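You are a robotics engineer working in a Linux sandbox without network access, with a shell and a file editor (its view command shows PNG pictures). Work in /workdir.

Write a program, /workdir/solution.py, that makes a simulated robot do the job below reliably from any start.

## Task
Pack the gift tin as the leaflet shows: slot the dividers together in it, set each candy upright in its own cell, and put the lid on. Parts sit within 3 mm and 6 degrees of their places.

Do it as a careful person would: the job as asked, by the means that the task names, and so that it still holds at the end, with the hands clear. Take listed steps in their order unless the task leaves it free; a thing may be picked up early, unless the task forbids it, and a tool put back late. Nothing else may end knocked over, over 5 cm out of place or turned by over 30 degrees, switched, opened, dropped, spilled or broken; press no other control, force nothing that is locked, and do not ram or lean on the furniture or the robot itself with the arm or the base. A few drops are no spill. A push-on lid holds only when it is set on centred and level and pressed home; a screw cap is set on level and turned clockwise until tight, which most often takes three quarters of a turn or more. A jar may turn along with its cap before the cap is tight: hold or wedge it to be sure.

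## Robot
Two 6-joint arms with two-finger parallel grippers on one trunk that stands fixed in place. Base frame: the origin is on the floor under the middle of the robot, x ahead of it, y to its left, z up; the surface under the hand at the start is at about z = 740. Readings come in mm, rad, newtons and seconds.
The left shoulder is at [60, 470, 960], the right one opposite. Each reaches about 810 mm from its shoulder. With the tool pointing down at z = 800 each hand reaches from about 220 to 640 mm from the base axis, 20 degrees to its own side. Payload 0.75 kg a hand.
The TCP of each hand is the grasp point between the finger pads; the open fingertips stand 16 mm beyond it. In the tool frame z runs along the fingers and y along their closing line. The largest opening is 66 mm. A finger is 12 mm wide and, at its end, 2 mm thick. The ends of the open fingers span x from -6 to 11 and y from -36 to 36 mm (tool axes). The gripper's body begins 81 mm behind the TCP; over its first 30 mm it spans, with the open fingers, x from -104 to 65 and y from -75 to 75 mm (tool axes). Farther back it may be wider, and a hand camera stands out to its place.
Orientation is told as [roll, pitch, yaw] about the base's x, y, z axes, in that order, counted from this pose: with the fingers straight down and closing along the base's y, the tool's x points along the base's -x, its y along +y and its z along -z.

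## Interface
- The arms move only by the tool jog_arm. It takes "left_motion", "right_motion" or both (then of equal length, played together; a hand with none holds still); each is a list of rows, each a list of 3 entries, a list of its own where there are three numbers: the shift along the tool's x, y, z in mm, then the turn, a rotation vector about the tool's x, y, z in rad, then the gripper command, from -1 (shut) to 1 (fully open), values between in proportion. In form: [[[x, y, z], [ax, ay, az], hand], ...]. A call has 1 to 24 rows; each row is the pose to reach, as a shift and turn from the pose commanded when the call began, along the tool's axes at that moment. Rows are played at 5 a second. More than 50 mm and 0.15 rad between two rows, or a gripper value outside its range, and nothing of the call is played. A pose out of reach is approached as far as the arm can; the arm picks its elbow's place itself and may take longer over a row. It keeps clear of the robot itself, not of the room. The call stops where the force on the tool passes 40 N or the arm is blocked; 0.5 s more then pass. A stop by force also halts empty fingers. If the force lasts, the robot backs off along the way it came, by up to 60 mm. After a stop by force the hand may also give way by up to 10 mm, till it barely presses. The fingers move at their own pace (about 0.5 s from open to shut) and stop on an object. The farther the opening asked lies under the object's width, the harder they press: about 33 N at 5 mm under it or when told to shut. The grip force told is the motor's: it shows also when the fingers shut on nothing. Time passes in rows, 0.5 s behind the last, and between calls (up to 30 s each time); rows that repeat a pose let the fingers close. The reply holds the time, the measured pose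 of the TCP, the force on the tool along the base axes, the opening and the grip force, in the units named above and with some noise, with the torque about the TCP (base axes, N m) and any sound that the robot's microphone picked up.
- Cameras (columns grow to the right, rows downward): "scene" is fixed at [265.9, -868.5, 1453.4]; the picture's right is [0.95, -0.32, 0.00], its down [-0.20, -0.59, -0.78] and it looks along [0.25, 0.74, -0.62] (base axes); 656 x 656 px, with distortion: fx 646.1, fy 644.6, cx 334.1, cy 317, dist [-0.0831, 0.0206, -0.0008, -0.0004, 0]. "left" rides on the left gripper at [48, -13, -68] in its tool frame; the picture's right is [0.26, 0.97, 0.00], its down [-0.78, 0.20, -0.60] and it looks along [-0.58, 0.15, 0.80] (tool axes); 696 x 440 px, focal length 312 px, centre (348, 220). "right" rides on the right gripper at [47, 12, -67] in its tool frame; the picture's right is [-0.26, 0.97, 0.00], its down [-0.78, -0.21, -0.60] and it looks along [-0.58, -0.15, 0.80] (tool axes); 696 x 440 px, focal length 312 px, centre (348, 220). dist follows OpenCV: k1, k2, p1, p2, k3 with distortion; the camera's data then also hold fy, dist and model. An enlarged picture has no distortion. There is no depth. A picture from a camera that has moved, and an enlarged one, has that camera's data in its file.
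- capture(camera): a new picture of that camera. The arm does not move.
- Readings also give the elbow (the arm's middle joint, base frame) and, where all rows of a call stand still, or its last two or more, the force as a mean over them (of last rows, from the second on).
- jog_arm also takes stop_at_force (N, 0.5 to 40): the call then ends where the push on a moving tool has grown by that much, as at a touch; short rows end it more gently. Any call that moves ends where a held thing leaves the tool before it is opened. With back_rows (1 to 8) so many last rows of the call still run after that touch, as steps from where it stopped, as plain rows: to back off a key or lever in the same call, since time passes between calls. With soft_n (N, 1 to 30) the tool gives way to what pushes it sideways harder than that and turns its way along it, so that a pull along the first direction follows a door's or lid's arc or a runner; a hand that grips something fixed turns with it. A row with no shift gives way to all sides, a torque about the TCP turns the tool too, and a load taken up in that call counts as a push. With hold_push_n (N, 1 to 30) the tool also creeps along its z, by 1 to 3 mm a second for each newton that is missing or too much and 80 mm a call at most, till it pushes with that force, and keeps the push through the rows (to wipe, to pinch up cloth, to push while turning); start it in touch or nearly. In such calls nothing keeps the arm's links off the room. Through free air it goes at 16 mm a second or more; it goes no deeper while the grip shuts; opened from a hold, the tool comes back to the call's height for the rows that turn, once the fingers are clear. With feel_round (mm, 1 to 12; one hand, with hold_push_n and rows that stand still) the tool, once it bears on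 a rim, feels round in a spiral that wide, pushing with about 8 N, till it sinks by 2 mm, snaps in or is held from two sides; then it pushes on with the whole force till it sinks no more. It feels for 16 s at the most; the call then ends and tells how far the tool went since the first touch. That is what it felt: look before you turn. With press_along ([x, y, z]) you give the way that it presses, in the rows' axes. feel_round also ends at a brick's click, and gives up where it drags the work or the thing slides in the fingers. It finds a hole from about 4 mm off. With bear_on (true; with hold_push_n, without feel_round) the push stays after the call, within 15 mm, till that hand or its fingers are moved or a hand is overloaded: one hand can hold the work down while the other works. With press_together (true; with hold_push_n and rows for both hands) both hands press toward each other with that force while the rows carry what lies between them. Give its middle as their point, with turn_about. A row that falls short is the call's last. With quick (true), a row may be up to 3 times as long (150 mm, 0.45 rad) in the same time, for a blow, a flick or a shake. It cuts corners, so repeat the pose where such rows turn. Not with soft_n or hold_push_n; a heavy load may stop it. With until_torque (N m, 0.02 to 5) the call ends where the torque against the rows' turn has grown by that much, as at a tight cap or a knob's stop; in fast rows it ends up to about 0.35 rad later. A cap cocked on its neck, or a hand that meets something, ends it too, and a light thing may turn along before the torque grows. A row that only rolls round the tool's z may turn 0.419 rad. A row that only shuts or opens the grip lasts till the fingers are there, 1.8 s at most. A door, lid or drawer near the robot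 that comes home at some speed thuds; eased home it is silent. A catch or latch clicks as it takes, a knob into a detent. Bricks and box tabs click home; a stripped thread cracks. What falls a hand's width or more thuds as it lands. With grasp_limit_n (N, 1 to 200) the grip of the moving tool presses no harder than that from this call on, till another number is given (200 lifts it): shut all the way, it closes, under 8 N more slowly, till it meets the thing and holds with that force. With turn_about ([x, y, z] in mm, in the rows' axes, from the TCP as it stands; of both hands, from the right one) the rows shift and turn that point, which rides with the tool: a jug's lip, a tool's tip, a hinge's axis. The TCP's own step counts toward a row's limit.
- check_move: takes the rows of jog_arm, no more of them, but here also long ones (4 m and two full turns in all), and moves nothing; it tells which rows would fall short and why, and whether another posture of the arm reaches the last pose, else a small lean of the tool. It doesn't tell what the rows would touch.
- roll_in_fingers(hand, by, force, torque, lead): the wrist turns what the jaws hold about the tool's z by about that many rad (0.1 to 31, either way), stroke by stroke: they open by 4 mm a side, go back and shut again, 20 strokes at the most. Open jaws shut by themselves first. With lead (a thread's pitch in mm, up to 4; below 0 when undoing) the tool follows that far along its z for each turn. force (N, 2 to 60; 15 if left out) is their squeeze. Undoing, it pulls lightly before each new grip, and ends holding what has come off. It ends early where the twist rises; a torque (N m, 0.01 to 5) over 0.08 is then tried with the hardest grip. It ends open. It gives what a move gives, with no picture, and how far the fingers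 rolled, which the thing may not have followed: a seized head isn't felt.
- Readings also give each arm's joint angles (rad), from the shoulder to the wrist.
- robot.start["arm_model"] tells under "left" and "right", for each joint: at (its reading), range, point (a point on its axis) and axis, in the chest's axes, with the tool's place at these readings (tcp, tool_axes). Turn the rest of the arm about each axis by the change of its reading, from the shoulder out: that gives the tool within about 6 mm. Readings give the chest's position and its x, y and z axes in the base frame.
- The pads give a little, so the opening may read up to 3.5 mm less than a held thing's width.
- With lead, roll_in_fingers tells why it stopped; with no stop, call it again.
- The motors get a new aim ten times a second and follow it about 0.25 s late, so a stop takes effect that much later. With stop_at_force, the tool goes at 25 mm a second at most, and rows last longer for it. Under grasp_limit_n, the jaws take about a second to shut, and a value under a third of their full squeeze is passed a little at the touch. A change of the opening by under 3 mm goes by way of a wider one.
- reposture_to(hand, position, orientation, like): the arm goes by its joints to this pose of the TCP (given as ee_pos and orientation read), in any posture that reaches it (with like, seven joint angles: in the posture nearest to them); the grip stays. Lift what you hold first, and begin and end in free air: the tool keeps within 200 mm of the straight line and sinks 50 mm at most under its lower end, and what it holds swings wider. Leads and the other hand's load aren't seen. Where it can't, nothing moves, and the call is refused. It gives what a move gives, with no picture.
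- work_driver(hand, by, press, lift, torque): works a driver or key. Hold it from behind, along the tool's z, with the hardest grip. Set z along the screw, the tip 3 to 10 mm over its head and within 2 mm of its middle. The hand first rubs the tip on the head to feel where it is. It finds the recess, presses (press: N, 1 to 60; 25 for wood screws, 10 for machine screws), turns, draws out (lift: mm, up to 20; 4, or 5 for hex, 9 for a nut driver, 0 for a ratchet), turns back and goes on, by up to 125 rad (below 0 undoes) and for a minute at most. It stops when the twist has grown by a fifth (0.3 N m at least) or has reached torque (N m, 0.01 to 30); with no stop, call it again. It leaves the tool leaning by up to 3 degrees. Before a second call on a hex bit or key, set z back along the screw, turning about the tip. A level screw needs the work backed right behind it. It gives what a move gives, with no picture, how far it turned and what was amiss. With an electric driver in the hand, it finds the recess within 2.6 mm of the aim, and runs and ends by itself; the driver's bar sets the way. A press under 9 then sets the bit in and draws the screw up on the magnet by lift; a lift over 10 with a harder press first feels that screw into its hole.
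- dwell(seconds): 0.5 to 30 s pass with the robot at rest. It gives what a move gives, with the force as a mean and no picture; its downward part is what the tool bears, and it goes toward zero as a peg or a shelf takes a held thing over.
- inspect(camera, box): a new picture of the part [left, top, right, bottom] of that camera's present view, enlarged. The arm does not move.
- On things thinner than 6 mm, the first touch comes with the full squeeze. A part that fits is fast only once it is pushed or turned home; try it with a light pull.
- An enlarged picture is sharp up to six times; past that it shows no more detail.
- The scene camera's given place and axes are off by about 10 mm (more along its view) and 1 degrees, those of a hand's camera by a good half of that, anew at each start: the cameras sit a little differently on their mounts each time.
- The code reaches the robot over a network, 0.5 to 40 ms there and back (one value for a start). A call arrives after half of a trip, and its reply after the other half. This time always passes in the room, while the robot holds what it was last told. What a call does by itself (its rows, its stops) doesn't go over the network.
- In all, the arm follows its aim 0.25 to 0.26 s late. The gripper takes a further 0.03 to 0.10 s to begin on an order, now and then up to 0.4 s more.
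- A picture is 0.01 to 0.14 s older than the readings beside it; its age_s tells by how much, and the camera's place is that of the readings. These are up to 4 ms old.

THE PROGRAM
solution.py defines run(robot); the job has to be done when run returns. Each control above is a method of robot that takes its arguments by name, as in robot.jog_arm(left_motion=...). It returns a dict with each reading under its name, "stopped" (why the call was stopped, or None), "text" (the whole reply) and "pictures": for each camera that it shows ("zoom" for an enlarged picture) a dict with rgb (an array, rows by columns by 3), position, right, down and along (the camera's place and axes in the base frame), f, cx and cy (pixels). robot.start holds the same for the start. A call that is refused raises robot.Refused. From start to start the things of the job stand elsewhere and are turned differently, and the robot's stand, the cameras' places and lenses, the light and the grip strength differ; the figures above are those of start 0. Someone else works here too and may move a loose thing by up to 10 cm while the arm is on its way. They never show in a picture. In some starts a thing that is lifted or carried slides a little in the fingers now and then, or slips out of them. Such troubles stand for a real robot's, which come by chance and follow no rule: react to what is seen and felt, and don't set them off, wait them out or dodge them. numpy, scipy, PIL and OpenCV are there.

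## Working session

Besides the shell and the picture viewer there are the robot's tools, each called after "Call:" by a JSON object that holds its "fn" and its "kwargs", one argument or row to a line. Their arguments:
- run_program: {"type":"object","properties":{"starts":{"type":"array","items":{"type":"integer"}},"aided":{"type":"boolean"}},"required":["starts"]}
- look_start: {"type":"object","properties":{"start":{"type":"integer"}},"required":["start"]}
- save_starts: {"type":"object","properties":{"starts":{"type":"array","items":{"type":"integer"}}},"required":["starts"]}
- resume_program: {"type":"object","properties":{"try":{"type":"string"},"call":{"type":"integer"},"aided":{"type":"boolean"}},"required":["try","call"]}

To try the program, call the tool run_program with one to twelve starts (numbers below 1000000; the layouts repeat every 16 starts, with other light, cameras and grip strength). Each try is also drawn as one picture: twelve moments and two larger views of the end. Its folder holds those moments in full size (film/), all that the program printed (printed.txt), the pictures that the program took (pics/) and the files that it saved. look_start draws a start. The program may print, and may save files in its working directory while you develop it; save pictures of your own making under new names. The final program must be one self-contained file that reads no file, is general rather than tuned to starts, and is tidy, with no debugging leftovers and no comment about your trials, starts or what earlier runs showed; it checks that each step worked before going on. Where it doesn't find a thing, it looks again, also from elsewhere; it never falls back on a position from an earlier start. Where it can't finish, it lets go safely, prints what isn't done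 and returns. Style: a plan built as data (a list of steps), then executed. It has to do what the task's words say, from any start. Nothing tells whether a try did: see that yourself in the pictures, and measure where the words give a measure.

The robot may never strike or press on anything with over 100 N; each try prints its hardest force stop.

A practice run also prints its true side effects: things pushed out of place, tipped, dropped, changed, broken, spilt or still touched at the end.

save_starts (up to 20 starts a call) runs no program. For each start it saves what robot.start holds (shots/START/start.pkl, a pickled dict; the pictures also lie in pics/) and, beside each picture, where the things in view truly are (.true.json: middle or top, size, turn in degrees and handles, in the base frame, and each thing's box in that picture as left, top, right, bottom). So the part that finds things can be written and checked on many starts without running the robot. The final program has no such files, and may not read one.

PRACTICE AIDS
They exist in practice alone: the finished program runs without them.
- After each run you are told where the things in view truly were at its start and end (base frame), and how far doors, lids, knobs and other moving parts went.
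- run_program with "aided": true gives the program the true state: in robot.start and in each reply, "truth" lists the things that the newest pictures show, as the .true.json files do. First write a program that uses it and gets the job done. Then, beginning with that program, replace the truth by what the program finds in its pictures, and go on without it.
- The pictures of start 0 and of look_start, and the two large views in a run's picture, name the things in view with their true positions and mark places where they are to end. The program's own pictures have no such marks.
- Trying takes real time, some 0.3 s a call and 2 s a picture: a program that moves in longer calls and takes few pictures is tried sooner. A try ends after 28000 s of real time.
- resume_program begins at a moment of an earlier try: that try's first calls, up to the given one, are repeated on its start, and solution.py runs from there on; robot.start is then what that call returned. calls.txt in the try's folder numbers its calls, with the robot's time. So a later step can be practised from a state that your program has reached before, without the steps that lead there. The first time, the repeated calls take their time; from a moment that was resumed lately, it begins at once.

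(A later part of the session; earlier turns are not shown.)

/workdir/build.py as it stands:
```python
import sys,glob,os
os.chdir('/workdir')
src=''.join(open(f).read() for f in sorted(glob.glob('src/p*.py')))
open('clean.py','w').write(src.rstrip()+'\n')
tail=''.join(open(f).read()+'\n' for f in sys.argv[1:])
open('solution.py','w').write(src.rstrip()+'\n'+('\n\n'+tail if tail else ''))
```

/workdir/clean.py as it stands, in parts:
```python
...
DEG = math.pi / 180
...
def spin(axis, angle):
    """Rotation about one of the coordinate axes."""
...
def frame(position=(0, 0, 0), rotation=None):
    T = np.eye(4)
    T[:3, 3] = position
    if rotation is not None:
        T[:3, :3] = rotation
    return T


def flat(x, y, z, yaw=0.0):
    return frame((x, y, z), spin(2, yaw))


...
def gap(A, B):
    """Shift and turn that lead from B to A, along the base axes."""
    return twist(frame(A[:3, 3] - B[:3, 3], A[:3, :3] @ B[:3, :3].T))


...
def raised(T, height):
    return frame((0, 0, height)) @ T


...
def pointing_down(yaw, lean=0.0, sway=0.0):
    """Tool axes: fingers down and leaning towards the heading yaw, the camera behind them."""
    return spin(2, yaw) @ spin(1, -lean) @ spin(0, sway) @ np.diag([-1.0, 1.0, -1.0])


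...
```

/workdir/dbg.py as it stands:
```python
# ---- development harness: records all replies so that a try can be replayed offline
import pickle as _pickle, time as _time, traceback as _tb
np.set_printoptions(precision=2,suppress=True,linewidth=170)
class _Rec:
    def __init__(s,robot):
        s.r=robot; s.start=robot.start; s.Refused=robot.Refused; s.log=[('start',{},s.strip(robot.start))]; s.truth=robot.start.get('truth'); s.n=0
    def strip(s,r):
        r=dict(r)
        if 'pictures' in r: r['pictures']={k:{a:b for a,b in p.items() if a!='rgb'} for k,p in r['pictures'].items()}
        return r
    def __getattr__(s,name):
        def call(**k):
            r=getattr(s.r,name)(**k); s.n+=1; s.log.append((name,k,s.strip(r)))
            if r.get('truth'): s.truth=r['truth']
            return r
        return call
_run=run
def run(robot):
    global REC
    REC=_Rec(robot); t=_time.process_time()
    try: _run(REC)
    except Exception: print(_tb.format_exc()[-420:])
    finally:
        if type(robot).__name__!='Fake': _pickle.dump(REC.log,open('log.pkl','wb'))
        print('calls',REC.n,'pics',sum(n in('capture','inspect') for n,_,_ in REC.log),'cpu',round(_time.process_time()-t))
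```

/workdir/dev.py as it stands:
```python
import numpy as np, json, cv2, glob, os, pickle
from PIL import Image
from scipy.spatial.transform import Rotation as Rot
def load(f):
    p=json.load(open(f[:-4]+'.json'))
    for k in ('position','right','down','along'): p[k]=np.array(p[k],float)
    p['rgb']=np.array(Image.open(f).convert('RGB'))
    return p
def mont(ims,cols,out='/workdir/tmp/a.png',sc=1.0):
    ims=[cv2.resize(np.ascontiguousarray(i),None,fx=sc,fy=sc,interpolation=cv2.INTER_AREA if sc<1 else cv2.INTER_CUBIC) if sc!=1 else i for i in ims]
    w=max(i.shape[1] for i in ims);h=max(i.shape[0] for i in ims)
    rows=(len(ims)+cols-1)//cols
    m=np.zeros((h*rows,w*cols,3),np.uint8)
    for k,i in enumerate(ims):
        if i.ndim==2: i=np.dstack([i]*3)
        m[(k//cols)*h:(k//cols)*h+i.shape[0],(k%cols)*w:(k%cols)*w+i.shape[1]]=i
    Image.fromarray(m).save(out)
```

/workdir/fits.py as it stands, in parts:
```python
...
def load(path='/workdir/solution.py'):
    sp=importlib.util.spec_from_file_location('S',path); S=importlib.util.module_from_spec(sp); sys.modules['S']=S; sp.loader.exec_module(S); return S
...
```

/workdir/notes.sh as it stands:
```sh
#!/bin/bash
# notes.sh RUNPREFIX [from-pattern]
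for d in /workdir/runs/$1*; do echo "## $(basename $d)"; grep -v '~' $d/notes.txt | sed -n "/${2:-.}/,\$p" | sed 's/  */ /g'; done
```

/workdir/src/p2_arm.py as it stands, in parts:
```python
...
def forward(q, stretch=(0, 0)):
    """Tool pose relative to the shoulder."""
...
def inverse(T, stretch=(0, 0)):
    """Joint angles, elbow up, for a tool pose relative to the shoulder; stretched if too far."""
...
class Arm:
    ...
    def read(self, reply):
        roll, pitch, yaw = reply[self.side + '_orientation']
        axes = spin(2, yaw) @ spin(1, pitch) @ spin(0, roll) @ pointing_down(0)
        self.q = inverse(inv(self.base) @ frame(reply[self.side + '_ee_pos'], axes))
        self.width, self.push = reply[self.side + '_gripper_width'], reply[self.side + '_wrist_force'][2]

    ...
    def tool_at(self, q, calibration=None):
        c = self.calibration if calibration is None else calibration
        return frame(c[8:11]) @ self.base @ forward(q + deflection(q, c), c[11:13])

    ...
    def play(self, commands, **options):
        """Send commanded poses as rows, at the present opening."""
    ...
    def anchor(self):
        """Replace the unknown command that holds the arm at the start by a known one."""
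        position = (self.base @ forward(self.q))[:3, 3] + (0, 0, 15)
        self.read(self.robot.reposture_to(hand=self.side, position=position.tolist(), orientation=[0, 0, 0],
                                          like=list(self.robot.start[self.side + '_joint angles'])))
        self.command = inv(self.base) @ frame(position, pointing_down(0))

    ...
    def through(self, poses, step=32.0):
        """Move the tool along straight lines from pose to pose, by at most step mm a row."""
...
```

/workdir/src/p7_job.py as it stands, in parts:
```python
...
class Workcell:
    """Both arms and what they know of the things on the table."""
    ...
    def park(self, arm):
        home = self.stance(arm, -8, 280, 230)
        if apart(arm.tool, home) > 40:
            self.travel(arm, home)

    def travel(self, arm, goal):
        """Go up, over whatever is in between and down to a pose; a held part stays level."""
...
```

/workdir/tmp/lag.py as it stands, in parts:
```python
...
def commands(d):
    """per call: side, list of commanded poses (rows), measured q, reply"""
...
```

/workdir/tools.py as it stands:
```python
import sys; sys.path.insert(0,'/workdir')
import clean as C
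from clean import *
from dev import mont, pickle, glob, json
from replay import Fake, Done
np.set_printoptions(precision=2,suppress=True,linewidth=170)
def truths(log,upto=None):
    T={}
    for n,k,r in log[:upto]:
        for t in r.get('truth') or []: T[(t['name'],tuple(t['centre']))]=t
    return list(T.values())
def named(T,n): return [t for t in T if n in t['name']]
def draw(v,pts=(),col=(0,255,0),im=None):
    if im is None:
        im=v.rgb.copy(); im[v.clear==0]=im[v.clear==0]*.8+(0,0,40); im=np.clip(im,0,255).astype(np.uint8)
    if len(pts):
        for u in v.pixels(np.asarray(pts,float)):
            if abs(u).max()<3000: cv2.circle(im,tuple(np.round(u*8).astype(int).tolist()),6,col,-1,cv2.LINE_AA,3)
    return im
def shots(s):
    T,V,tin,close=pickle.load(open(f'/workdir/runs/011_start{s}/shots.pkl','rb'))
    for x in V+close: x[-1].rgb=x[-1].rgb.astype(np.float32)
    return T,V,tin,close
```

```bash
cd /workdir && for d in runs/023*; do stat -c '%n %y' $d/pics/000_left.png $d/notes.txt | cut -c1-70; done; cat > tmp/lag2.py <<'E'
import sys; sys.path.insert(0,'/workdir/tmp')
from lag import *
def tr(C,a,b):
    for i in range(a,b+1):
        if i not in C: continue
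        s,P,q,r=C[i]; c=inverse(P[-1]); c0=inverse(P[0])
        print(i,len(P)-1,'dcmd',(c-c0)*1e3,'lag',(q-c)*1e3,'q',np.round(r[s+'_joint angles'],2).tolist(),r['clock'])
if __name__=='__main__':
  for d,a,b in zip(sys.argv[1::3],sys.argv[2::3],sys.argv[3::3]): print(d); tr(commands(d),int(a),int(b))
E
python tmp/lag2.py 023_start2 202 207 023_start2 159 161 023_start5 358 364 023_start7 250 253; python - <<'E'
import pickle
L=pickle.load(open('/workdir/runs/023_start2/log.pkl','rb')); print(L[204][1]); print(L[204][2]['text'][:900])
E
```

```text
runs/023_start0/pics/000_left.png 1970-01-01 00:00:00.000000000 +0000
runs/023_start0/notes.txt 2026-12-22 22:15:28.763321207 +0000
runs/023_start2/pics/000_left.png 1970-01-01 00:00:00.000000000 +0000
runs/023_start2/notes.txt 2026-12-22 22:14:32.767861104 +0000
runs/023_start5/pics/000_left.png 1970-01-01 00:00:00.000000000 +0000
runs/023_start5/notes.txt 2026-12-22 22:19:34.312633821 +0000
runs/023_start7/pics/000_left.png 1970-01-01 00:00:00.000000000 +0000
runs/023_start7/notes.txt 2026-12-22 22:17:33.301362253 +0000
023_start2
202 2 dcmd [ 0.6 -1.1  7.2  0.3 -6.1 -0.9] lag [ -1.7  15.4 -11.9  -1.5  12.1  -1.6] q [1.13, 1.08, 0.0, 0.64, -0.24, 1.33, -1.87] 375.8
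203 2 dcmd [ 0.3 -0.9  6.9  0.3 -5.9 -1.1] lag [-1.2 15.1 -3.1 -1.5  5.9  0.8] q [1.13, 1.08, 0.0, 0.66, -0.24, 1.32, -1.87] 376.7
204 7 dcmd [ -0.   15.3  13.4   1.9 -27.7  -8.3] lag [ -3.2  65.6 -26.9   0.3  18.8  -6.5] q [1.13, 1.14, 0.0, 0.65, -0.24, 1.31, -1.86] 378.6
205 2 dcmd [ 0.   5.2  2.3  0.5 -7.3 -1.9] lag [ -2.8  57.9 -23.6  -0.7  20.8  -3.9] q [1.13, 1.14, 0.0, 0.65, -0.24, 1.3, -1.86] 379.5
206 2 dcmd [ 0.   2.1  0.9  0.2 -2.9 -0.7] lag [ -2.9  53.5 -20.    0.1  17.2  -4. ] q [1.13, 1.14, 0.0, 0.65, -0.24, 1.3, -1.86] 380.4
207 2 dcmd [ 0.   2.2  0.8  0.2 -2.9 -0.7] lag [ -2.7  51.3 -20.6  -0.5  18.7  -2.1] q [1.13, 1.14, 0.0, 0.65, -0.24, 1.3, -1.86] 381.4
023_start2
159 2 dcmd [ 0.3  2.8  1.6  0.1 -4.4 -0. ] lag [ 0.4  9.3 -4.4  1.6  5.8  1.8] q [1.04, 0.86, 0.0, 1.05, -0.08, 1.18, -1.98] 314.1
160 7 dcmd [ -0.   19.1   8.9   1.  -27.8  -4.2] lag [-0.9 19.9 -1.4  4.3  1.8 -6.8] q [1.04, 0.89, 0.0, 1.06, -0.08, 1.14, -1.97] 316.1
161 2 dcmd [ 0.7  3.5  0.3  0.1 -3.8  0.4] lag [ 0.2 16.8 -1.6 -0.8  4.6 -2.4] q [1.04, 0.89, 0.0, 1.06, -0.08, 1.14, -1.97] 317.0
023_start5
358 2 dcmd [ 1.1  1.8  3.6  0.2 -5.5  0.4] lag [-2.9  6.   6.   2.  -2.1 -1.2] q [1.1, 0.84, 0.0, 1.07, -0.13, 1.13, -2.02] 614.4
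359 2 dcmd [ 1.2  3.5  0.2  0.1 -3.9  0.7] lag [-3.7  7.9  1.9  0.4  2.1 -1.1] q [1.1, 0.85, 0.0, 1.08, -0.13, 1.13, -2.02] 615.4
360 7 dcmd [ -0.1  19.7   7.9   2.5 -26.8  -8.3] lag [-1.2 29.9 -1.   1.1  0.9 -4.4] q [1.09, 0.89, 0.0, 1.08, -0.13, 1.1, -2.02] 617.3
361 2 dcmd [-0.6  8.8  0.6  0.7 -9.3 -2. ] lag [-0.3 22.6  1.4  0.   4.5 -0.5] q [1.09, 0.89, 0.0, 1.08, -0.13, 1.09, -2.02] 618.2
362 2 dcmd [-0.6  2.7  0.1  0.3 -2.7 -1.1] lag [ 0.3 19.8  2.5 -0.1  4.   0.4] q [1.09, 0.89, 0.0, 1.08, -0.13, 1.09, -2.02] 619.1
363 2 dcmd [-0.6  2.7  0.1  0.3 -2.7 -1. ] lag [ 1.  16.3  4.9 -0.2  2.7  1.2] q [1.09, 0.89, 0.0, 1.08, -0.13, 1.09, -2.02] 620.1
364 2 dcmd [-0.6  2.7  0.   0.3 -2.7 -1. ] lag [ 2.  13.6  4.8 -1.5  3.6  3.1] q [1.09, 0.89, 0.0, 1.08, -0.13, 1.09, -2.02] 621.0
023_start7
250 2 dcmd [ 0.6  2.5  4.3  0.2 -6.8 -0.1] lag [-0.4  3.6  1.5  5.1  1.3 -1. ] q [1.03, 0.8, 0.0, 1.14, -0.09, 1.16, 1.05] 433.0
251 2 dcmd [ 0.9  3.6  0.3  0.1 -3.9  0.6] lag [-1.1  5.2  2.6  3.6  2.  -2.2] q [1.03, 0.81, 0.0, 1.14, -0.09, 1.16, 1.05] 433.9
252 7 dcmd [  0.   19.8   8.4  -0.  -28.4   3.2] lag [-0.2  4.5  2.   1.   1.6 -2.7] q [1.03, 0.83, 0.0, 1.15, -0.09, 1.13, 1.04] 435.8
253 2 dcmd [ 1.   8.8  0.2  0.3 -9.   0.1] lag [-0.6  3.4  5.7  0.7  0.1 -1.1] q [1.03, 0.84, 0.0, 1.16, -0.09, 1.12, 1.04] 436.8
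{'left_motion': [[[0.02635576754505564, 0.06279550333783845, 0.1604580143819021], [0.02698844813545375, 0.00013579309787692476, -0.10059917170997311], -1.0], [[-0.16616838074787665, 0.11939931299002637, 1.2914529903030427], [0.053944515676806, 0.0003946955871765171, -0.20113799881761354], -1.0], [[-1.7091700507623386, -0.0374454781899658, 7.087503175746292], [0.05396178119600049, 0.0003209787848330383, -0.20130380830858532], -1.0], [[-3.2502746201359116, -0.19262935660697167, 12.883774186310035], [0.05397721704158868, 0.00025375831782004294, -0.20146015864516334], -1.0], [[-3.304430999627783, -0.2692051179790269, 12.716231431401866], [0.02700869612193877, 1.4550515306357853e-05, -0.10091960722270261], -1.0], [[-3.3235610301186966, -0.32770957874595297, 12.554592412689715], [0.00022660552486936057, -9.932130746433532e-05, -0.0011122886478368615], -1.0], [[-3.3235610301186966, -0.32770957874595297, 12.554592412689715], [0.00022660552486936057, -9.932130746433532e-05, -0.0011122886478368615], -1.0]]}
clock: 378.6
left_ee_pos: [358.0, -54.3, 773.1]
left_orientation: [-0.028, 0.239, -3.046]
left_wrist_force: [4.8, -12.7, -2.9]
left_wrist_torque: [0.1, 0.01, 0.07]
left_gripper_width: 0.8
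left_grasp_force: 33.2
left_joint angles: [1.131, 1.14, 0.0, 0.648, -0.244, 1.306, -1.855]
left_elbow: [184.7, 200.5, 1032.1]
right_ee_pos: [338.5, -506.0, 972.8]
right_orientation: [0.057, -0.031, -0.262]
right_wrist_force: [0.0, -0.6, 0.3]
right_wrist_torque: [-0.05, -0.04, 0.02]
right_gripper_width: 66.1
right_grasp_force: 0.1
right_joint angles: [-0.168, -0.234, 0.0, 2.122, 0.058, 1.218, 0.073]
right_elbow: [50.0, -470.3, 1262.1]
left joints allow a turn about the tool's z of: [1.047, -4.887]
chest position: [0.1, -0.1, 960.1]
chest axes: [[1.0, 0.0, 0.0], [0.0, 1.0, 0.0], [0.0, 0.0, 1.0]]
```

```bash
cd /workdir && cat > tmp/ex4.py <<'E'
def run(robot):
    P=Workcell(robot); a=P.left; out=[]
    for x in P.arms: x.anchor()
    P.park(P.right)
    def rep(T):
        W=a.base@T; R=W[:3,:3]@pointing_down(0).T
        o=[math.atan2(R[2,1],R[2,2]),-math.asin(R[2,0]),math.atan2(R[1,0],R[0,0])]
        a.read(robot.reposture_to(hand='left',position=W[:3,3].tolist(),orientation=o,like=np.insert(inverse(T),2,0).tolist())); a.command=T
    def roll(t): return a.command@flat(0,0,0,t)
    for q in ([-1.13,1.0,0.7,0.1,1.35,1.9],[-1.13,1.0,0.7,0.1,1.35,-1.9],[-1.13,1.0,0.7,0.1,1.35,0.0],[-1.05,.72,1.1,0.1,1.25,-1.9]):
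        q=np.array(q); q[1]-=0.16; q[4]+=0.1; T=a.tool_at(q)
        P.travel(a,raised(T,30))
        for name in ('fast','slow','rep','fast','slow','rep'):
            a.through([raised(T,20)]); a.through([T],8); q0=a.q.copy(); T0=a.tool; c=a.command
            if name=='fast': a.play([roll(.1),roll(.2),roll(.2),roll(.1),c,c])
            if name=='slow': a.play([roll(t) for t in np.r_[np.arange(1,11),np.arange(9,-1,-1)]*.02]+[c])
            if name=='rep': rep(roll(.2)); rep(c)
            out.append('%s q %s lag0 %s dq %s dT %s'%(name,q[[2,5]],((q0-inverse(c))*1e3).round(0),((a.q-q0)*1e3).round(0),gap(a.tool,T0)[:3].round(1)))
    a.through([raised(T,20)]); a.through([T],8); c=inverse(a.command)
    for k in range(14):
        c[4]-=0.0015; c[5]+=0.0015; t=robot.log[-1][2]['clock']; rep(forward(c)); out.append('stair %s %.1f'%(((a.q-c)*1e3).round(1),robot.log[-1][2]['clock']-t))
    open('notes.txt','w').write('\n'.join(out)+'\n')
E
python build.py dev_run.py tmp/ex4.py dbg.py
```

```text
(no output)
```

Call:
{"fn": "run_program", "kwargs": {
  "starts": [2]
}}

```text
start 2: the program ran to its end; ended at 50 s after 26 calls; force stops 0; side effects: none; picture: runs/024_start2/film.png
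truly, at the start (base frame, mm): gift tin middle [392.0, -86.0, 761.0], turned 18.0 degrees; short divider middle [373.0, 211.0, 756.0], turned 5.0 degrees; long divider middle [377.0, 171.0, 756.0], turned 5.0 degrees; short divider middle [381.0, 131.0, 756.0], turned 5.0 degrees; long divider middle [384.0, 91.0, 756.0], turned 5.0 degrees; pecan praline middle [454.0, -222.0, 755.0], turned 0.0 degrees; divinity candy middle [615.0, -273.0, 755.0], turned -50.0 degrees; pecan chocolate middle [608.0, -72.0, 755.0], turned 155.0 degrees; pecan praline middle [395.0, -377.0, 759.0], turned 92.0 degrees; foil truffle middle [681.0, -291.0, 755.0], turned 152.0 degrees; pecan praline middle [596.0, -434.0, 755.0], turned -165.0 degrees; pecan chocolate middle [602.0, -185.0, 755.0], turned 75.0 degrees; divinity candy middle [666.0, -153.0, 755.0], turned -120.0 degrees; pecan praline middle [420.0, -458.0, 759.0], turned 146.0 degrees; window lid middle [610.0, 182.0, 759.0], turned -89.0 degrees; candy tray middle [385.0, -367.0, 744.0], turned -85.0 degrees
truly, at the end (base frame, mm): gift tin middle [392.0, -86.0, 761.0], turned 18.0 degrees; short divider middle [373.0, 211.0, 756.0], turned 5.0 degrees; long divider middle [377.0, 171.0, 756.0], turned 5.0 degrees; short divider middle [381.0, 131.0, 756.0], turned 5.0 degrees; long divider middle [384.0, 91.0, 756.0], turned 5.0 degrees; pecan praline middle [454.0, -222.0, 755.0], turned 0.0 degrees; divinity candy middle [615.0, -273.0, 755.0], turned -50.0 degrees; pecan chocolate middle [608.0, -72.0, 755.0], turned 155.0 degrees; pecan praline middle [395.0, -377.0, 759.0], turned 92.0 degrees; foil truffle middle [681.0, -291.0, 755.0], turned 152.0 degrees; pecan praline middle [596.0, -434.0,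 755.0], turned -165.0 degrees; pecan chocolate middle [602.0, -185.0, 755.0], turned 75.0 degrees; divinity candy middle [666.0, -153.0, 755.0], turned -120.0 degrees; pecan praline middle [420.0, -458.0, 759.0], turned 146.0 degrees; window lid middle [610.0, 182.0, 759.0], turned -89.0 degrees; candy tray middle [385.0, -367.0, 744.0], turned -85.0 degrees
.clip(q, JOINT_LOW, JOINT_HIGH) for q in path])
    ~~~~~~~~~~~^^^^^^^^^^^^^^^^^^^^^^^^^^^^^^^^^^^^^^^^^^^^^^^^^^^
  File "solution.py", line 276, in follow
    self.play(commands + commands[-1:])
    ~~~~~~~~~^^^^^^^^^^^^^^^^^^^^^^^^^^
  File "solution.py", line 260, in play
    raise Trouble(f'the {self.side} arm stopped: {reply["stopped"] or "out of reach"}')
<run_path>.Trouble: the left arm stopped: out of reach

calls 26 pics 0 cpu 0
```

```bash
cd /workdir; ./notes.sh 024
```

```text
## 024_start2grep: /workdir/runs/024_start2/notes.txt: No such file or directory
```

```bash
cd /workdir && python tmp/lag2.py 024_start2 3 26; python - <<'E'
import pickle
L=pickle.load(open('/workdir/runs/024_start2/log.pkl','rb'))
for n,k,r in L[-4:]: print(n, r['text'][:330].replace('\n','|'), '...', r['text'][-300:].replace('\n','|'),'\n')
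for n,k,r in L:
    if n=='reposture_to': print(r['clock'],r['left_joint angles'], [round(x,3) for x in k['like']])
E
```

```text
024_start2
3 15 dcmd [-551.2 -415.7  582.8    0.  -199.4 -411.6] lag [ 0.1 25.6 -0.5  0.   0.2 -1.5] q [-0.14, -0.21, 0.0, 2.1, 0.0, 1.24, -0.0] 5.1
4 24 dcmd [ -52.6  356.3 -230.3   88.9 -275.9 2628.2] lag [ 1.  11.9  2.6  0.6  3.  -8.8] q [1.12, 0.82, 0.0, 0.58, -0.09, 1.61, -1.55] 10.4
5 7 dcmd [ -6.9  48.7 -31.9  11.9 -37.5 358.1] lag [  2.5  22.3 -15.7  -0.2  17.   -1. ] q [1.13, 0.88, 0.0, 0.54, -0.1, 1.58, -1.91] 12.3
6 2 dcmd [  2.  -52.8  62.5  -2.9 -43.2  -8.3] lag [ 0.6 54.7 -9.6 -1.4  7.1  4.5] q [1.13, 0.86, 0.0, 0.6, -0.1, 1.53, -1.91] 13.2
7 4 dcmd [  0.  -10.1  85.9   3.6 -75.4  -7.6] lag [  1.4  57.6 -17.7  -4.6  12.2   5.9] q [1.13, 0.85, 0.0, 0.68, -0.1, 1.46, -1.91] 14.5
8 6 dcmd [ 0. -0.  0. -0. -0.  0.] lag [ 2.1 53.7 -8.3 -3.2 10.5  5. ] q [1.13, 0.84, 0.0, 0.69, -0.1, 1.46, -1.9] 16.2
9 2 dcmd [ -2.   51.9 -93.9  -0.6  78.4  11.6] lag [ 1.3  9.9  9.2 -0.3  1.5 -1.6] q [1.13, 0.85, 0.0, 0.62, -0.1, 1.52, -1.91] 17.1
10 4 dcmd [  2.  -51.9  93.9  -0.9 -78.4 -11.6] lag [-0.7 45.5  7.  -1.9 -2.  -0.3] q [1.13, 0.84, 0.0, 0.7, -0.1, 1.45, -1.9] 18.6
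11 21 dcmd [ 0.  0.  0.  0.  0.  0.] lag [-0.1 39.3  6.1 -1.   0.6  6.1] q [1.13, 0.83, 0.0, 0.7, -0.1, 1.45, -1.9] 23.3
12 2 dcmd [  0.   51.9 -93.9  -0.6  78.4  11.6] lag [-0.1  8.4 12.7 -0.2 -4.3 -1.1] q [1.13, 0.85, 0.0, 0.62, -0.1, 1.52, -1.91] 24.2
13 4 dcmd [  0.  -51.9  93.9   0.6 -78.4 -11.6] lag [ -0.1  60.8 -17.5  -0.9  15.4   5.9] q [1.13, 0.85, 0.0, 0.68, -0.1, 1.46, -1.9] 25.5
16 2 dcmd [  2.   51.9 -93.9  -2.1  78.4  11.6] lag [-2.   9.1 11.1  0.3  1.7 -5.1] q [1.13, 0.85, 0.0, 0.62, 3.04, -1.52, 1.24] 31.5
17 4 dcmd [ -2.  -51.9  93.9   3.6 -78.4 -11.6] lag [ 0.2 44.3 13.5 -2.2 -6.1  2. ] q [1.13, 0.84, 0.0, 0.7, 3.04, -1.44, 1.24] 32.8
18 6 dcmd [ 0. -0.  0. -0. -0.  0.] lag [-0.1 42.4  7.  -2.1  6.3  3.4] q [1.13, 0.84, 0.0, 0.7, 3.04, -1.45, 1.24] 34.5
19 2 dcmd [  0.   51.9 -93.9  -2.1  78.4  11.6] lag [ 0.2 10.2  5.6 -1.   6.9 -3.5] q [1.13, 0.86, 0.0, 0.61, 3.04, -1.53, 1.24] 35.4
20 4 dcmd [ -0.  -51.9  93.9   2.1 -78.4 -11.6] lag [-0.6 49.3  1.4 -1.4  3.1  0.9] q [1.13, 0.84, 0.0, 0.7, 3.04, -1.45, 1.24] 36.7
21 21 dcmd [ 0.  0.  0.  0.  0.  0.] lag [ 0.  43.2 10.9 -0.6  1.6  0. ] q [1.13, 0.84, 0.0, 0.71, 3.04, -1.45, 1.24] 41.5
22 2 dcmd [ -0.   51.9 -93.9  -3.6  78.4  11.6] lag [ 0.4  7.2 16.3  0.7 -1.6  0.9] q [1.13, 0.85, 0.0, 0.62, 3.04, -1.52, 1.23] 42.4
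23 4 dcmd [  0.  -51.9  93.9   3.6 -78.4 -11.6] lag [ 1.3 47.1  2.7 -5.4 -0.3  4. ] q [1.13, 0.84, 0.0, 0.7, 3.04, -1.45, 1.24] 43.7
26 24 dcmd [    0.3    55.4  -103.5    -2.     83.2 -2603.9] lag [  2.6   2.5  44.4  -4.6 -29.1 789.7] q [1.13, 0.85, 0.0, 0.64, 3.05, -1.5, 3.06] 49.5
jog_arm clock: 43.7|left_ee_pos: [331.3, -58.5, 928.4]|left_orientation: [0.115, 0.141, -3.027]|left_wrist_force: [5.0, -11.9, 1.5]|left_wrist_torque: [0.09, 0.09, 0.0]|left_gripper_width: 66.1|left_grasp_force: 0.1|left_joint angles: [1.129, 0.841, 0.0, 0.7, 3.044, -1.447, 1.241]|left_elbow: [173.6, 231.5, 1115.6]|right_ee_pos: [336.9, ... : 66.1|right_grasp_force: 0.1|right_joint angles: [-0.141, -0.222, 0.0, 2.108, -0.002, 1.244, -0.003]|right_elbow: [50.6, -466.8, 1266.3]|left joints allow a turn about the tool's z of: [4.189, -1.745]|chest position: [0.1, -0.1, 960.1]|chest axes: [[1.0, 0.0, 0.0], [0.0, 1.0, 0.0], [0.0, 0.0, 1.0]] 

reposture_to clock: 44.5|left_ee_pos: [331.2, -57.9, 928.5]|left_orientation: [0.082, 0.161, 3.061]|left_wrist_force: [2.4, -4.0, -0.7]|left_wrist_torque: [0.04, 0.05, -0.03]|left_gripper_width: 66.1|left_grasp_force: 0.2|left_joint angles: [1.129, 0.84, 0.0, 0.702, 3.042, -1.449, 1.045]|left_elbow: [172.0, 232.5, 1115.6]|right_ee_pos: [336. ... , -0.6]|right_wrist_torque: [0.0, 0.0, 0.02]|right_gripper_width: 66.1|right_grasp_force: 0.1|right_joint angles: [-0.141, -0.222, 0.0, 2.108, -0.002, 1.244, -0.003]|right_elbow: [50.6, -466.8, 1266.3]|chest position: [0.1, -0.1, 960.1]|chest axes: [[1.0, 0.0, 0.0], [0.0, 1.0, 0.0], [0.0, 0.0, 1.0]] 

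reposture_to clock: 45.4|left_ee_pos: [331.8, -58.4, 928.4]|left_orientation: [0.115, 0.145, -3.027]|left_wrist_force: [5.3, -11.1, 0.9]|left_wrist_torque: [0.08, 0.07, 0.01]|left_gripper_width: 66.1|left_grasp_force: 0.0|left_joint angles: [1.129, 0.84, 0.0, 0.703, 3.04, -1.443, 1.239]|left_elbow: [172.0, 232.5, 1115.6]|right_ee_pos: [336.9 ... 0.5]|right_wrist_torque: [0.01, -0.03, 0.01]|right_gripper_width: 66.1|right_grasp_force: 0.1|right_joint angles: [-0.141, -0.222, 0.0, 2.108, -0.002, 1.244, -0.003]|right_elbow: [50.6, -466.8, 1266.3]|chest position: [0.1, -0.1, 960.1]|chest axes: [[1.0, 0.0, 0.0], [0.0, 1.0, 0.0], [0.0, 0.0, 1.0]] 

jog_arm clock: 49.5|left_ee_pos: [332.0, -58.2, 940.7]|left_orientation: [0.108, -0.142, -1.218]|left_wrist_force: [-5.3, 9.4, -2.1]|left_wrist_torque: [-0.07, -0.08, -0.01]|left_gripper_width: 66.1|left_grasp_force: 0.0|left_joint angles: [1.127, 0.852, 0.0, 0.635, 3.046, -1.503, 3.056]|left_elbow: [174.5, 231.7, 1114.4]|left hand out  ... dth: 66.1|right_grasp_force: 0.1|right_joint angles: [-0.141, -0.222, 0.0, 2.108, -0.002, 1.244, -0.003]|right_elbow: [50.6, -466.8, 1266.3]|left joints allow a turn about the tool's z of: [6.109, 0.0]|chest position: [0.1, -0.1, 960.1]|chest axes: [[1.0, 0.0, 0.0], [0.0, 1.0, 0.0], [0.0, 0.0, 1.0]] 

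0.8 [1.073, 0.456, 0.0, 0.827, 0.0, 1.878, 1.072] [1.073, 0.443, 0.0, 0.878, 0.0, 1.838, 1.072]
1.6 [1.073, 0.456, 0.0, 0.826, 0.0, 1.88, 1.072] [0.408, 0.19, 0.0, 1.552, 0.003, 1.41, 0.407]
29.8 [1.131, 0.799, 0.0, 0.714, 3.039, -1.442, 1.035] [-1.13, 0.791, 0.0, 0.698, 0.1, 1.449, 2.098]
30.6 [1.131, 0.805, 0.0, 0.707, 3.042, -1.449, 1.241] [-1.13, 0.791, 0.0, 0.698, 0.1, 1.449, 1.898]
44.5 [1.129, 0.84, 0.0, 0.702, 3.042, -1.449, 1.045] [-1.13, 0.791, 0.0, 0.698, 0.101, 1.449, 2.098]
45.4 [1.129, 0.84, 0.0, 0.703, 3.04, -1.443, 1.239] [-1.13, 0.791, 0.0, 0.698, 0.101, 1.449, 1.898]
```

```bash
cd /workdir && cat > tmp/ex4.py <<'E'
def run(robot):
    P=Workcell(robot); a=P.left; out=[]
    for x in P.arms: x.anchor()
    P.park(P.right)
    def rep(T):
        W=a.base@T; R=W[:3,:3]@pointing_down(0).T
        o=[math.atan2(R[2,1],R[2,2]),-math.asin(R[2,0]),math.atan2(R[1,0],R[0,0])]
        a.read(robot.reposture_to(hand='left',position=W[:3,3].tolist(),orientation=o,like=np.insert(inverse(T)*(-1,1,1,-1,1,-1),2,0).tolist())); a.command=T
    def roll(t): return a.command@flat(0,0,0,t)
    try:
      for r,q6 in ((685,1.9),(685,0),(635,1.9),(635,0)):
        T=frame(a.base[:3,3]*(1,1,0)+spin(2,-1.1)@(r,0,812),pointing_down(-1.1,30*DEG,.1))@flat(0,0,0,q6)
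        P.travel(a,raised(T,30))
        for name in ('fast','slow','rep','fast','slow','rep'):
            a.through([raised(T,25)]); a.through([T],8); q0=a.q.copy(); T0=a.tool; c=a.command
            if name=='fast': a.play([roll(.1),roll(.2),roll(.2),roll(.1),c,c])
            if name=='slow': a.play([roll(t) for t in np.r_[np.arange(1,9),np.arange(7,-1,-1)]*.025]+[c])
            if name=='rep': rep(roll(.2)); rep(c)
            out.append('%s q %s lag0 %s dq %s dT %s'%(name,q0[[2,5]],((q0-inverse(c))*1e3).round(0),((a.q-q0)*1e3).round(0),gap(a.tool,T0)[:3].round(1)))
      a.through([raised(T,45)]); a.through([raised(T,25)],8); c=inverse(a.command)
      for k in range(14):
        c+=np.array([0,3,1,0,-4,1.5])/1000; t=robot.log[-1][2]['clock']; rep(forward(c)); out.append('stair %s %.1f'%(((a.q-c)*1e3).round(1),robot.log[-1][2]['clock']-t))
    finally: open('notes.txt','w').write('\n'.join(out)+'\n')
E
python build.py dev_run.py tmp/ex4.py dbg.py
```

```text
(no output)
```

Call:
{"fn": "run_program", "kwargs": {
  "starts": [2]
}}

```text
start 2: the program ran to its end; ended at 156 s after 104 calls; force stops 0; side effects: none; picture: runs/025_start2/film.png
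truly, at the start (base frame, mm): gift tin middle [392.0, -86.0, 761.0], turned 18.0 degrees; short divider middle [373.0, 211.0, 756.0], turned 5.0 degrees; long divider middle [377.0, 171.0, 756.0], turned 5.0 degrees; short divider middle [381.0, 131.0, 756.0], turned 5.0 degrees; long divider middle [384.0, 91.0, 756.0], turned 5.0 degrees; pecan praline middle [454.0, -222.0, 755.0], turned 0.0 degrees; divinity candy middle [615.0, -273.0, 755.0], turned -50.0 degrees; pecan chocolate middle [608.0, -72.0, 755.0], turned 155.0 degrees; pecan praline middle [395.0, -377.0, 759.0], turned 92.0 degrees; foil truffle middle [681.0, -291.0, 755.0], turned 152.0 degrees; pecan praline middle [596.0, -434.0, 755.0], turned -165.0 degrees; pecan chocolate middle [602.0, -185.0, 755.0], turned 75.0 degrees; divinity candy middle [666.0, -153.0, 755.0], turned -120.0 degrees; pecan praline middle [420.0, -458.0, 759.0], turned 146.0 degrees; window lid middle [610.0, 182.0, 759.0], turned -89.0 degrees; candy tray middle [385.0, -367.0, 744.0], turned -85.0 degrees
truly, at the end (base frame, mm): gift tin middle [392.0, -86.0, 761.0], turned 18.0 degrees; short divider middle [373.0, 211.0, 756.0], turned 5.0 degrees; long divider middle [377.0, 171.0, 756.0], turned 5.0 degrees; short divider middle [381.0, 131.0, 756.0], turned 5.0 degrees; long divider middle [384.0, 91.0, 756.0], turned 5.0 degrees; pecan praline middle [454.0, -222.0, 755.0], turned 0.0 degrees; divinity candy middle [615.0, -273.0, 755.0], turned -50.0 degrees; pecan chocolate middle [608.0, -72.0, 755.0], turned 155.0 degrees; pecan praline middle [395.0, -377.0, 759.0], turned 92.0 degrees; foil truffle middle [681.0, -291.0, 755.0], turned 152.0 degrees; pecan praline middle [596.0, -434.0,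 755.0], turned -165.0 degrees; pecan chocolate middle [602.0, -185.0, 755.0], turned 75.0 degrees; divinity candy middle [666.0, -153.0, 755.0], turned -120.0 degrees; pecan praline middle [420.0, -458.0, 759.0], turned 146.0 degrees; window lid middle [610.0, 182.0, 759.0], turned -89.0 degrees; divider block middle [379.0, 151.0, 747.0], turned -85.0 degrees
calls 104 pics 0 cpu 0
```

```bash
cd /workdir; ./notes.sh 025
```

```text
## 025_start2
fast q [0.7 1.77] lag0 [ 1. 13. -5. -3. 4. 6.] dq [-0. 5. 1. 5. -0. -7.] dT [ 0.2 1.1 -3.6]
slow q [0.7 1.76] lag0 [-5. 9. -5. 3. 13. -5.] dq [ 3. 3. 18. -1. -15. 6.] dT [ 0.7 2.7 -7.3]
rep q [0.72 1.77] lag0 [ 1. 3. 13. -5. -9. 8.] dq [ 0. 10. -4. 2. 7. -4.] dT [-0.2 1.7 -5.5]
fast q [0.72 1.77] lag0 [-4. 12. 7. -1. 12. 3.] dq [ 2. 1. 6. 2. -12. 1.] dT [ 1.6 0.1 -1.7]
slow q [0.7 1.77] lag0 [ 0. 14. -9. -9. 14. 12.] dq [ -1. 1. 26. 11. -19. -9.] dT [-0.6 3.2 -8.7]
rep q [0.69 1.77] lag0 [ -0. 16. -23. -8. 24. 11.] dq [ 0. 1. 23. 10. -24. -8.] dT [ 0.4 1.8 -7.2]
fast q [ 0.7 -0.13] lag0 [ 0. 15. -12. -5. 12. 8.] dq [ -0. -1. 15. 1. -10. -4.] dT [-0.8 1.3 -4. ]
slow q [ 0.72 -0.14] lag0 [-0. 2. 14. 1. 0. -4.] dq [ 0. 14. -12. 3. 3. 3.] dT [ 0.6 0. -5. ]
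rep q [ 0.73 -0.14] lag0 [-0. 2. 24. -0. -4. -1.] dq [ 1. 10. -14. -1. 3. 12.] dT [ 0.8 -1.1 -1.4]
fast q [ 0.72 -0.14] lag0 [-0. 4. 19. -3. -0. 1.] dq [-1. 5. -3. 3. -5. 3.] dT [ 0.3 -0.7 -2. ]
slow q [ 0.72 -0.13] lag0 [ 2. 3. 7. -6. -1. 7.] dq [-1. 10. -1. 5. 6. -6.] dT [-0.6 2.2 -6.9]
rep q [ 0.7 -0.13] lag0 [ 1. 16. -11. -5. 13. 7.] dq [ 0. 2. 10. 2. -8. -2.] dT [-0.3 1.3 -4.4]
fast q [1.17 1.71] lag0 [-2. 11. 0. -7. 9. 11.] dq [ 1. 1. -0. 5. -4. -2.] dT [ 1.5 -0.1 -0.1]
slow q [1.16 1.69] lag0 [-1. 9. -5. 4. 6. -6.] dq [ 0. 4. 4. -4. -2. 10.] dT [-1. 1.1 -3.7]
rep q [1.16 1.7 ] lag0 [ 1. 10. -10. -1. 14. 6.] dq [ 0. 1. 12. 1. -16. 5.] dT [-0.8 0.7 -3.5]
fast q [1.16 1.7 ] lag0 [-1. 9. -8. -6. 14. 7.] dq [ -1. 2. 9. 8. -14. -6.] dT [-0.1 0.6 -3.3]
slow q [1.16 1.71] lag0 [ 1. 11. -5. -11. 11. 15.] dq [ 0. 1. 9. 12. -7. -14.] dT [ 0.4 1.8 -2.9]
rep q [1.17 1.71] lag0 [ 1. 6. 13. -7. 4. 9.] dq [ 1. 2. -2. 6. -3. -1.] dT [ 1.2 -0.4 -0.3]
fast q [ 1.16 -0.2 ] lag0 [ 0. 8. -4. -3. 10. 2.] dq [ 0. 1. 6. 3. -6. 0.] dT [-0.2 1.1 -2.5]
slow q [ 1.16 -0.19] lag0 [ 0. 8. -4. -8. 7. 9.] dq [-0. 1. 11. 4. -2. -0.] dT [-1. 2.7 -4.2]
rep q [ 1.16 -0.2 ] lag0 [-1. 10. -1. -5. 4. 7.] dq [ 0. 1. 3. 5. -4. 3.] dT [ 0.3 0.5 -1.1]
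fast q [ 1.16 -0.19] lag0 [ 3. 7. -4. -14. 13. 16.] dq [ -2. 1. 9. 10. -17. -8.] dT [-0.4 -0.5 -1.9]
slow q [ 1.16 -0.2 ] lag0 [-0. 11. -8. -3. 18. 3.] dq [ -0. 1. 12. 5. -18. -2.] dT [-0.4 0.4 -3.3]
rep q [ 1.17 -0.19] lag0 [ 2. 6. 6. -12. 9. 17.] dq [-1. 3. -1. 6. -6. -7.] dT [ 0.4 -1. -0.9]
stair [-1. 8.7 1.2 -1.8 5.6 2.4] 0.7
stair [-0.8 6.2 1.2 -4.6 1.7 2.5] 0.7
stair [-0.7 7. 2.2 -3.9 1.9 0.1] 0.8
stair [-1. 4.9 2. -3.9 1. -0.4] 0.7
stair [-1.5 7. 1.4 5.4 5.4 -7.3] 0.7
stair [-0.3 5.9 0.5 2.3 4.8 -5.8] 0.7
stair [-0.6 8.3 -2. 2.4 8.9 -7.7] 0.7
stair [-0.9 5.8 1.2 1.2 3.2 -1.7] 0.7
stair [-0.4 5.5 2.6 -1.2 1.8 -1.4] 0.7
stair [-0.7 8.8 -0.9 -1.2 6. -3.1] 0.7
stair [-0.5 8.8 0.2 0. 5. -6.1] 0.7
stair [ 0.1 8.5 0.3 -5.9 6.8 5.4] 0.7
stair [-0.2 7. -1.2 -6.5 4.5 4.3] 0.7
stair [-0.1 9.1 -1.6 -6.8 5.7 3.8] 0.7
```

```bash
cd /workdir && python - <<'E'
from dev import *
def last(d,k): return [np.array(Image.open(f).convert('RGB')) for f in sorted(glob.glob(f'runs/{d}/pics/*.png'),key=lambda f:int(f.split('/')[-1].split('_')[0]))[k:]]
a=last('023_start5',-7); b=last('023_start2',-4)
mont([a[0],a[5],a[6],b[1]],2)
E
```

```text
(no output)
```

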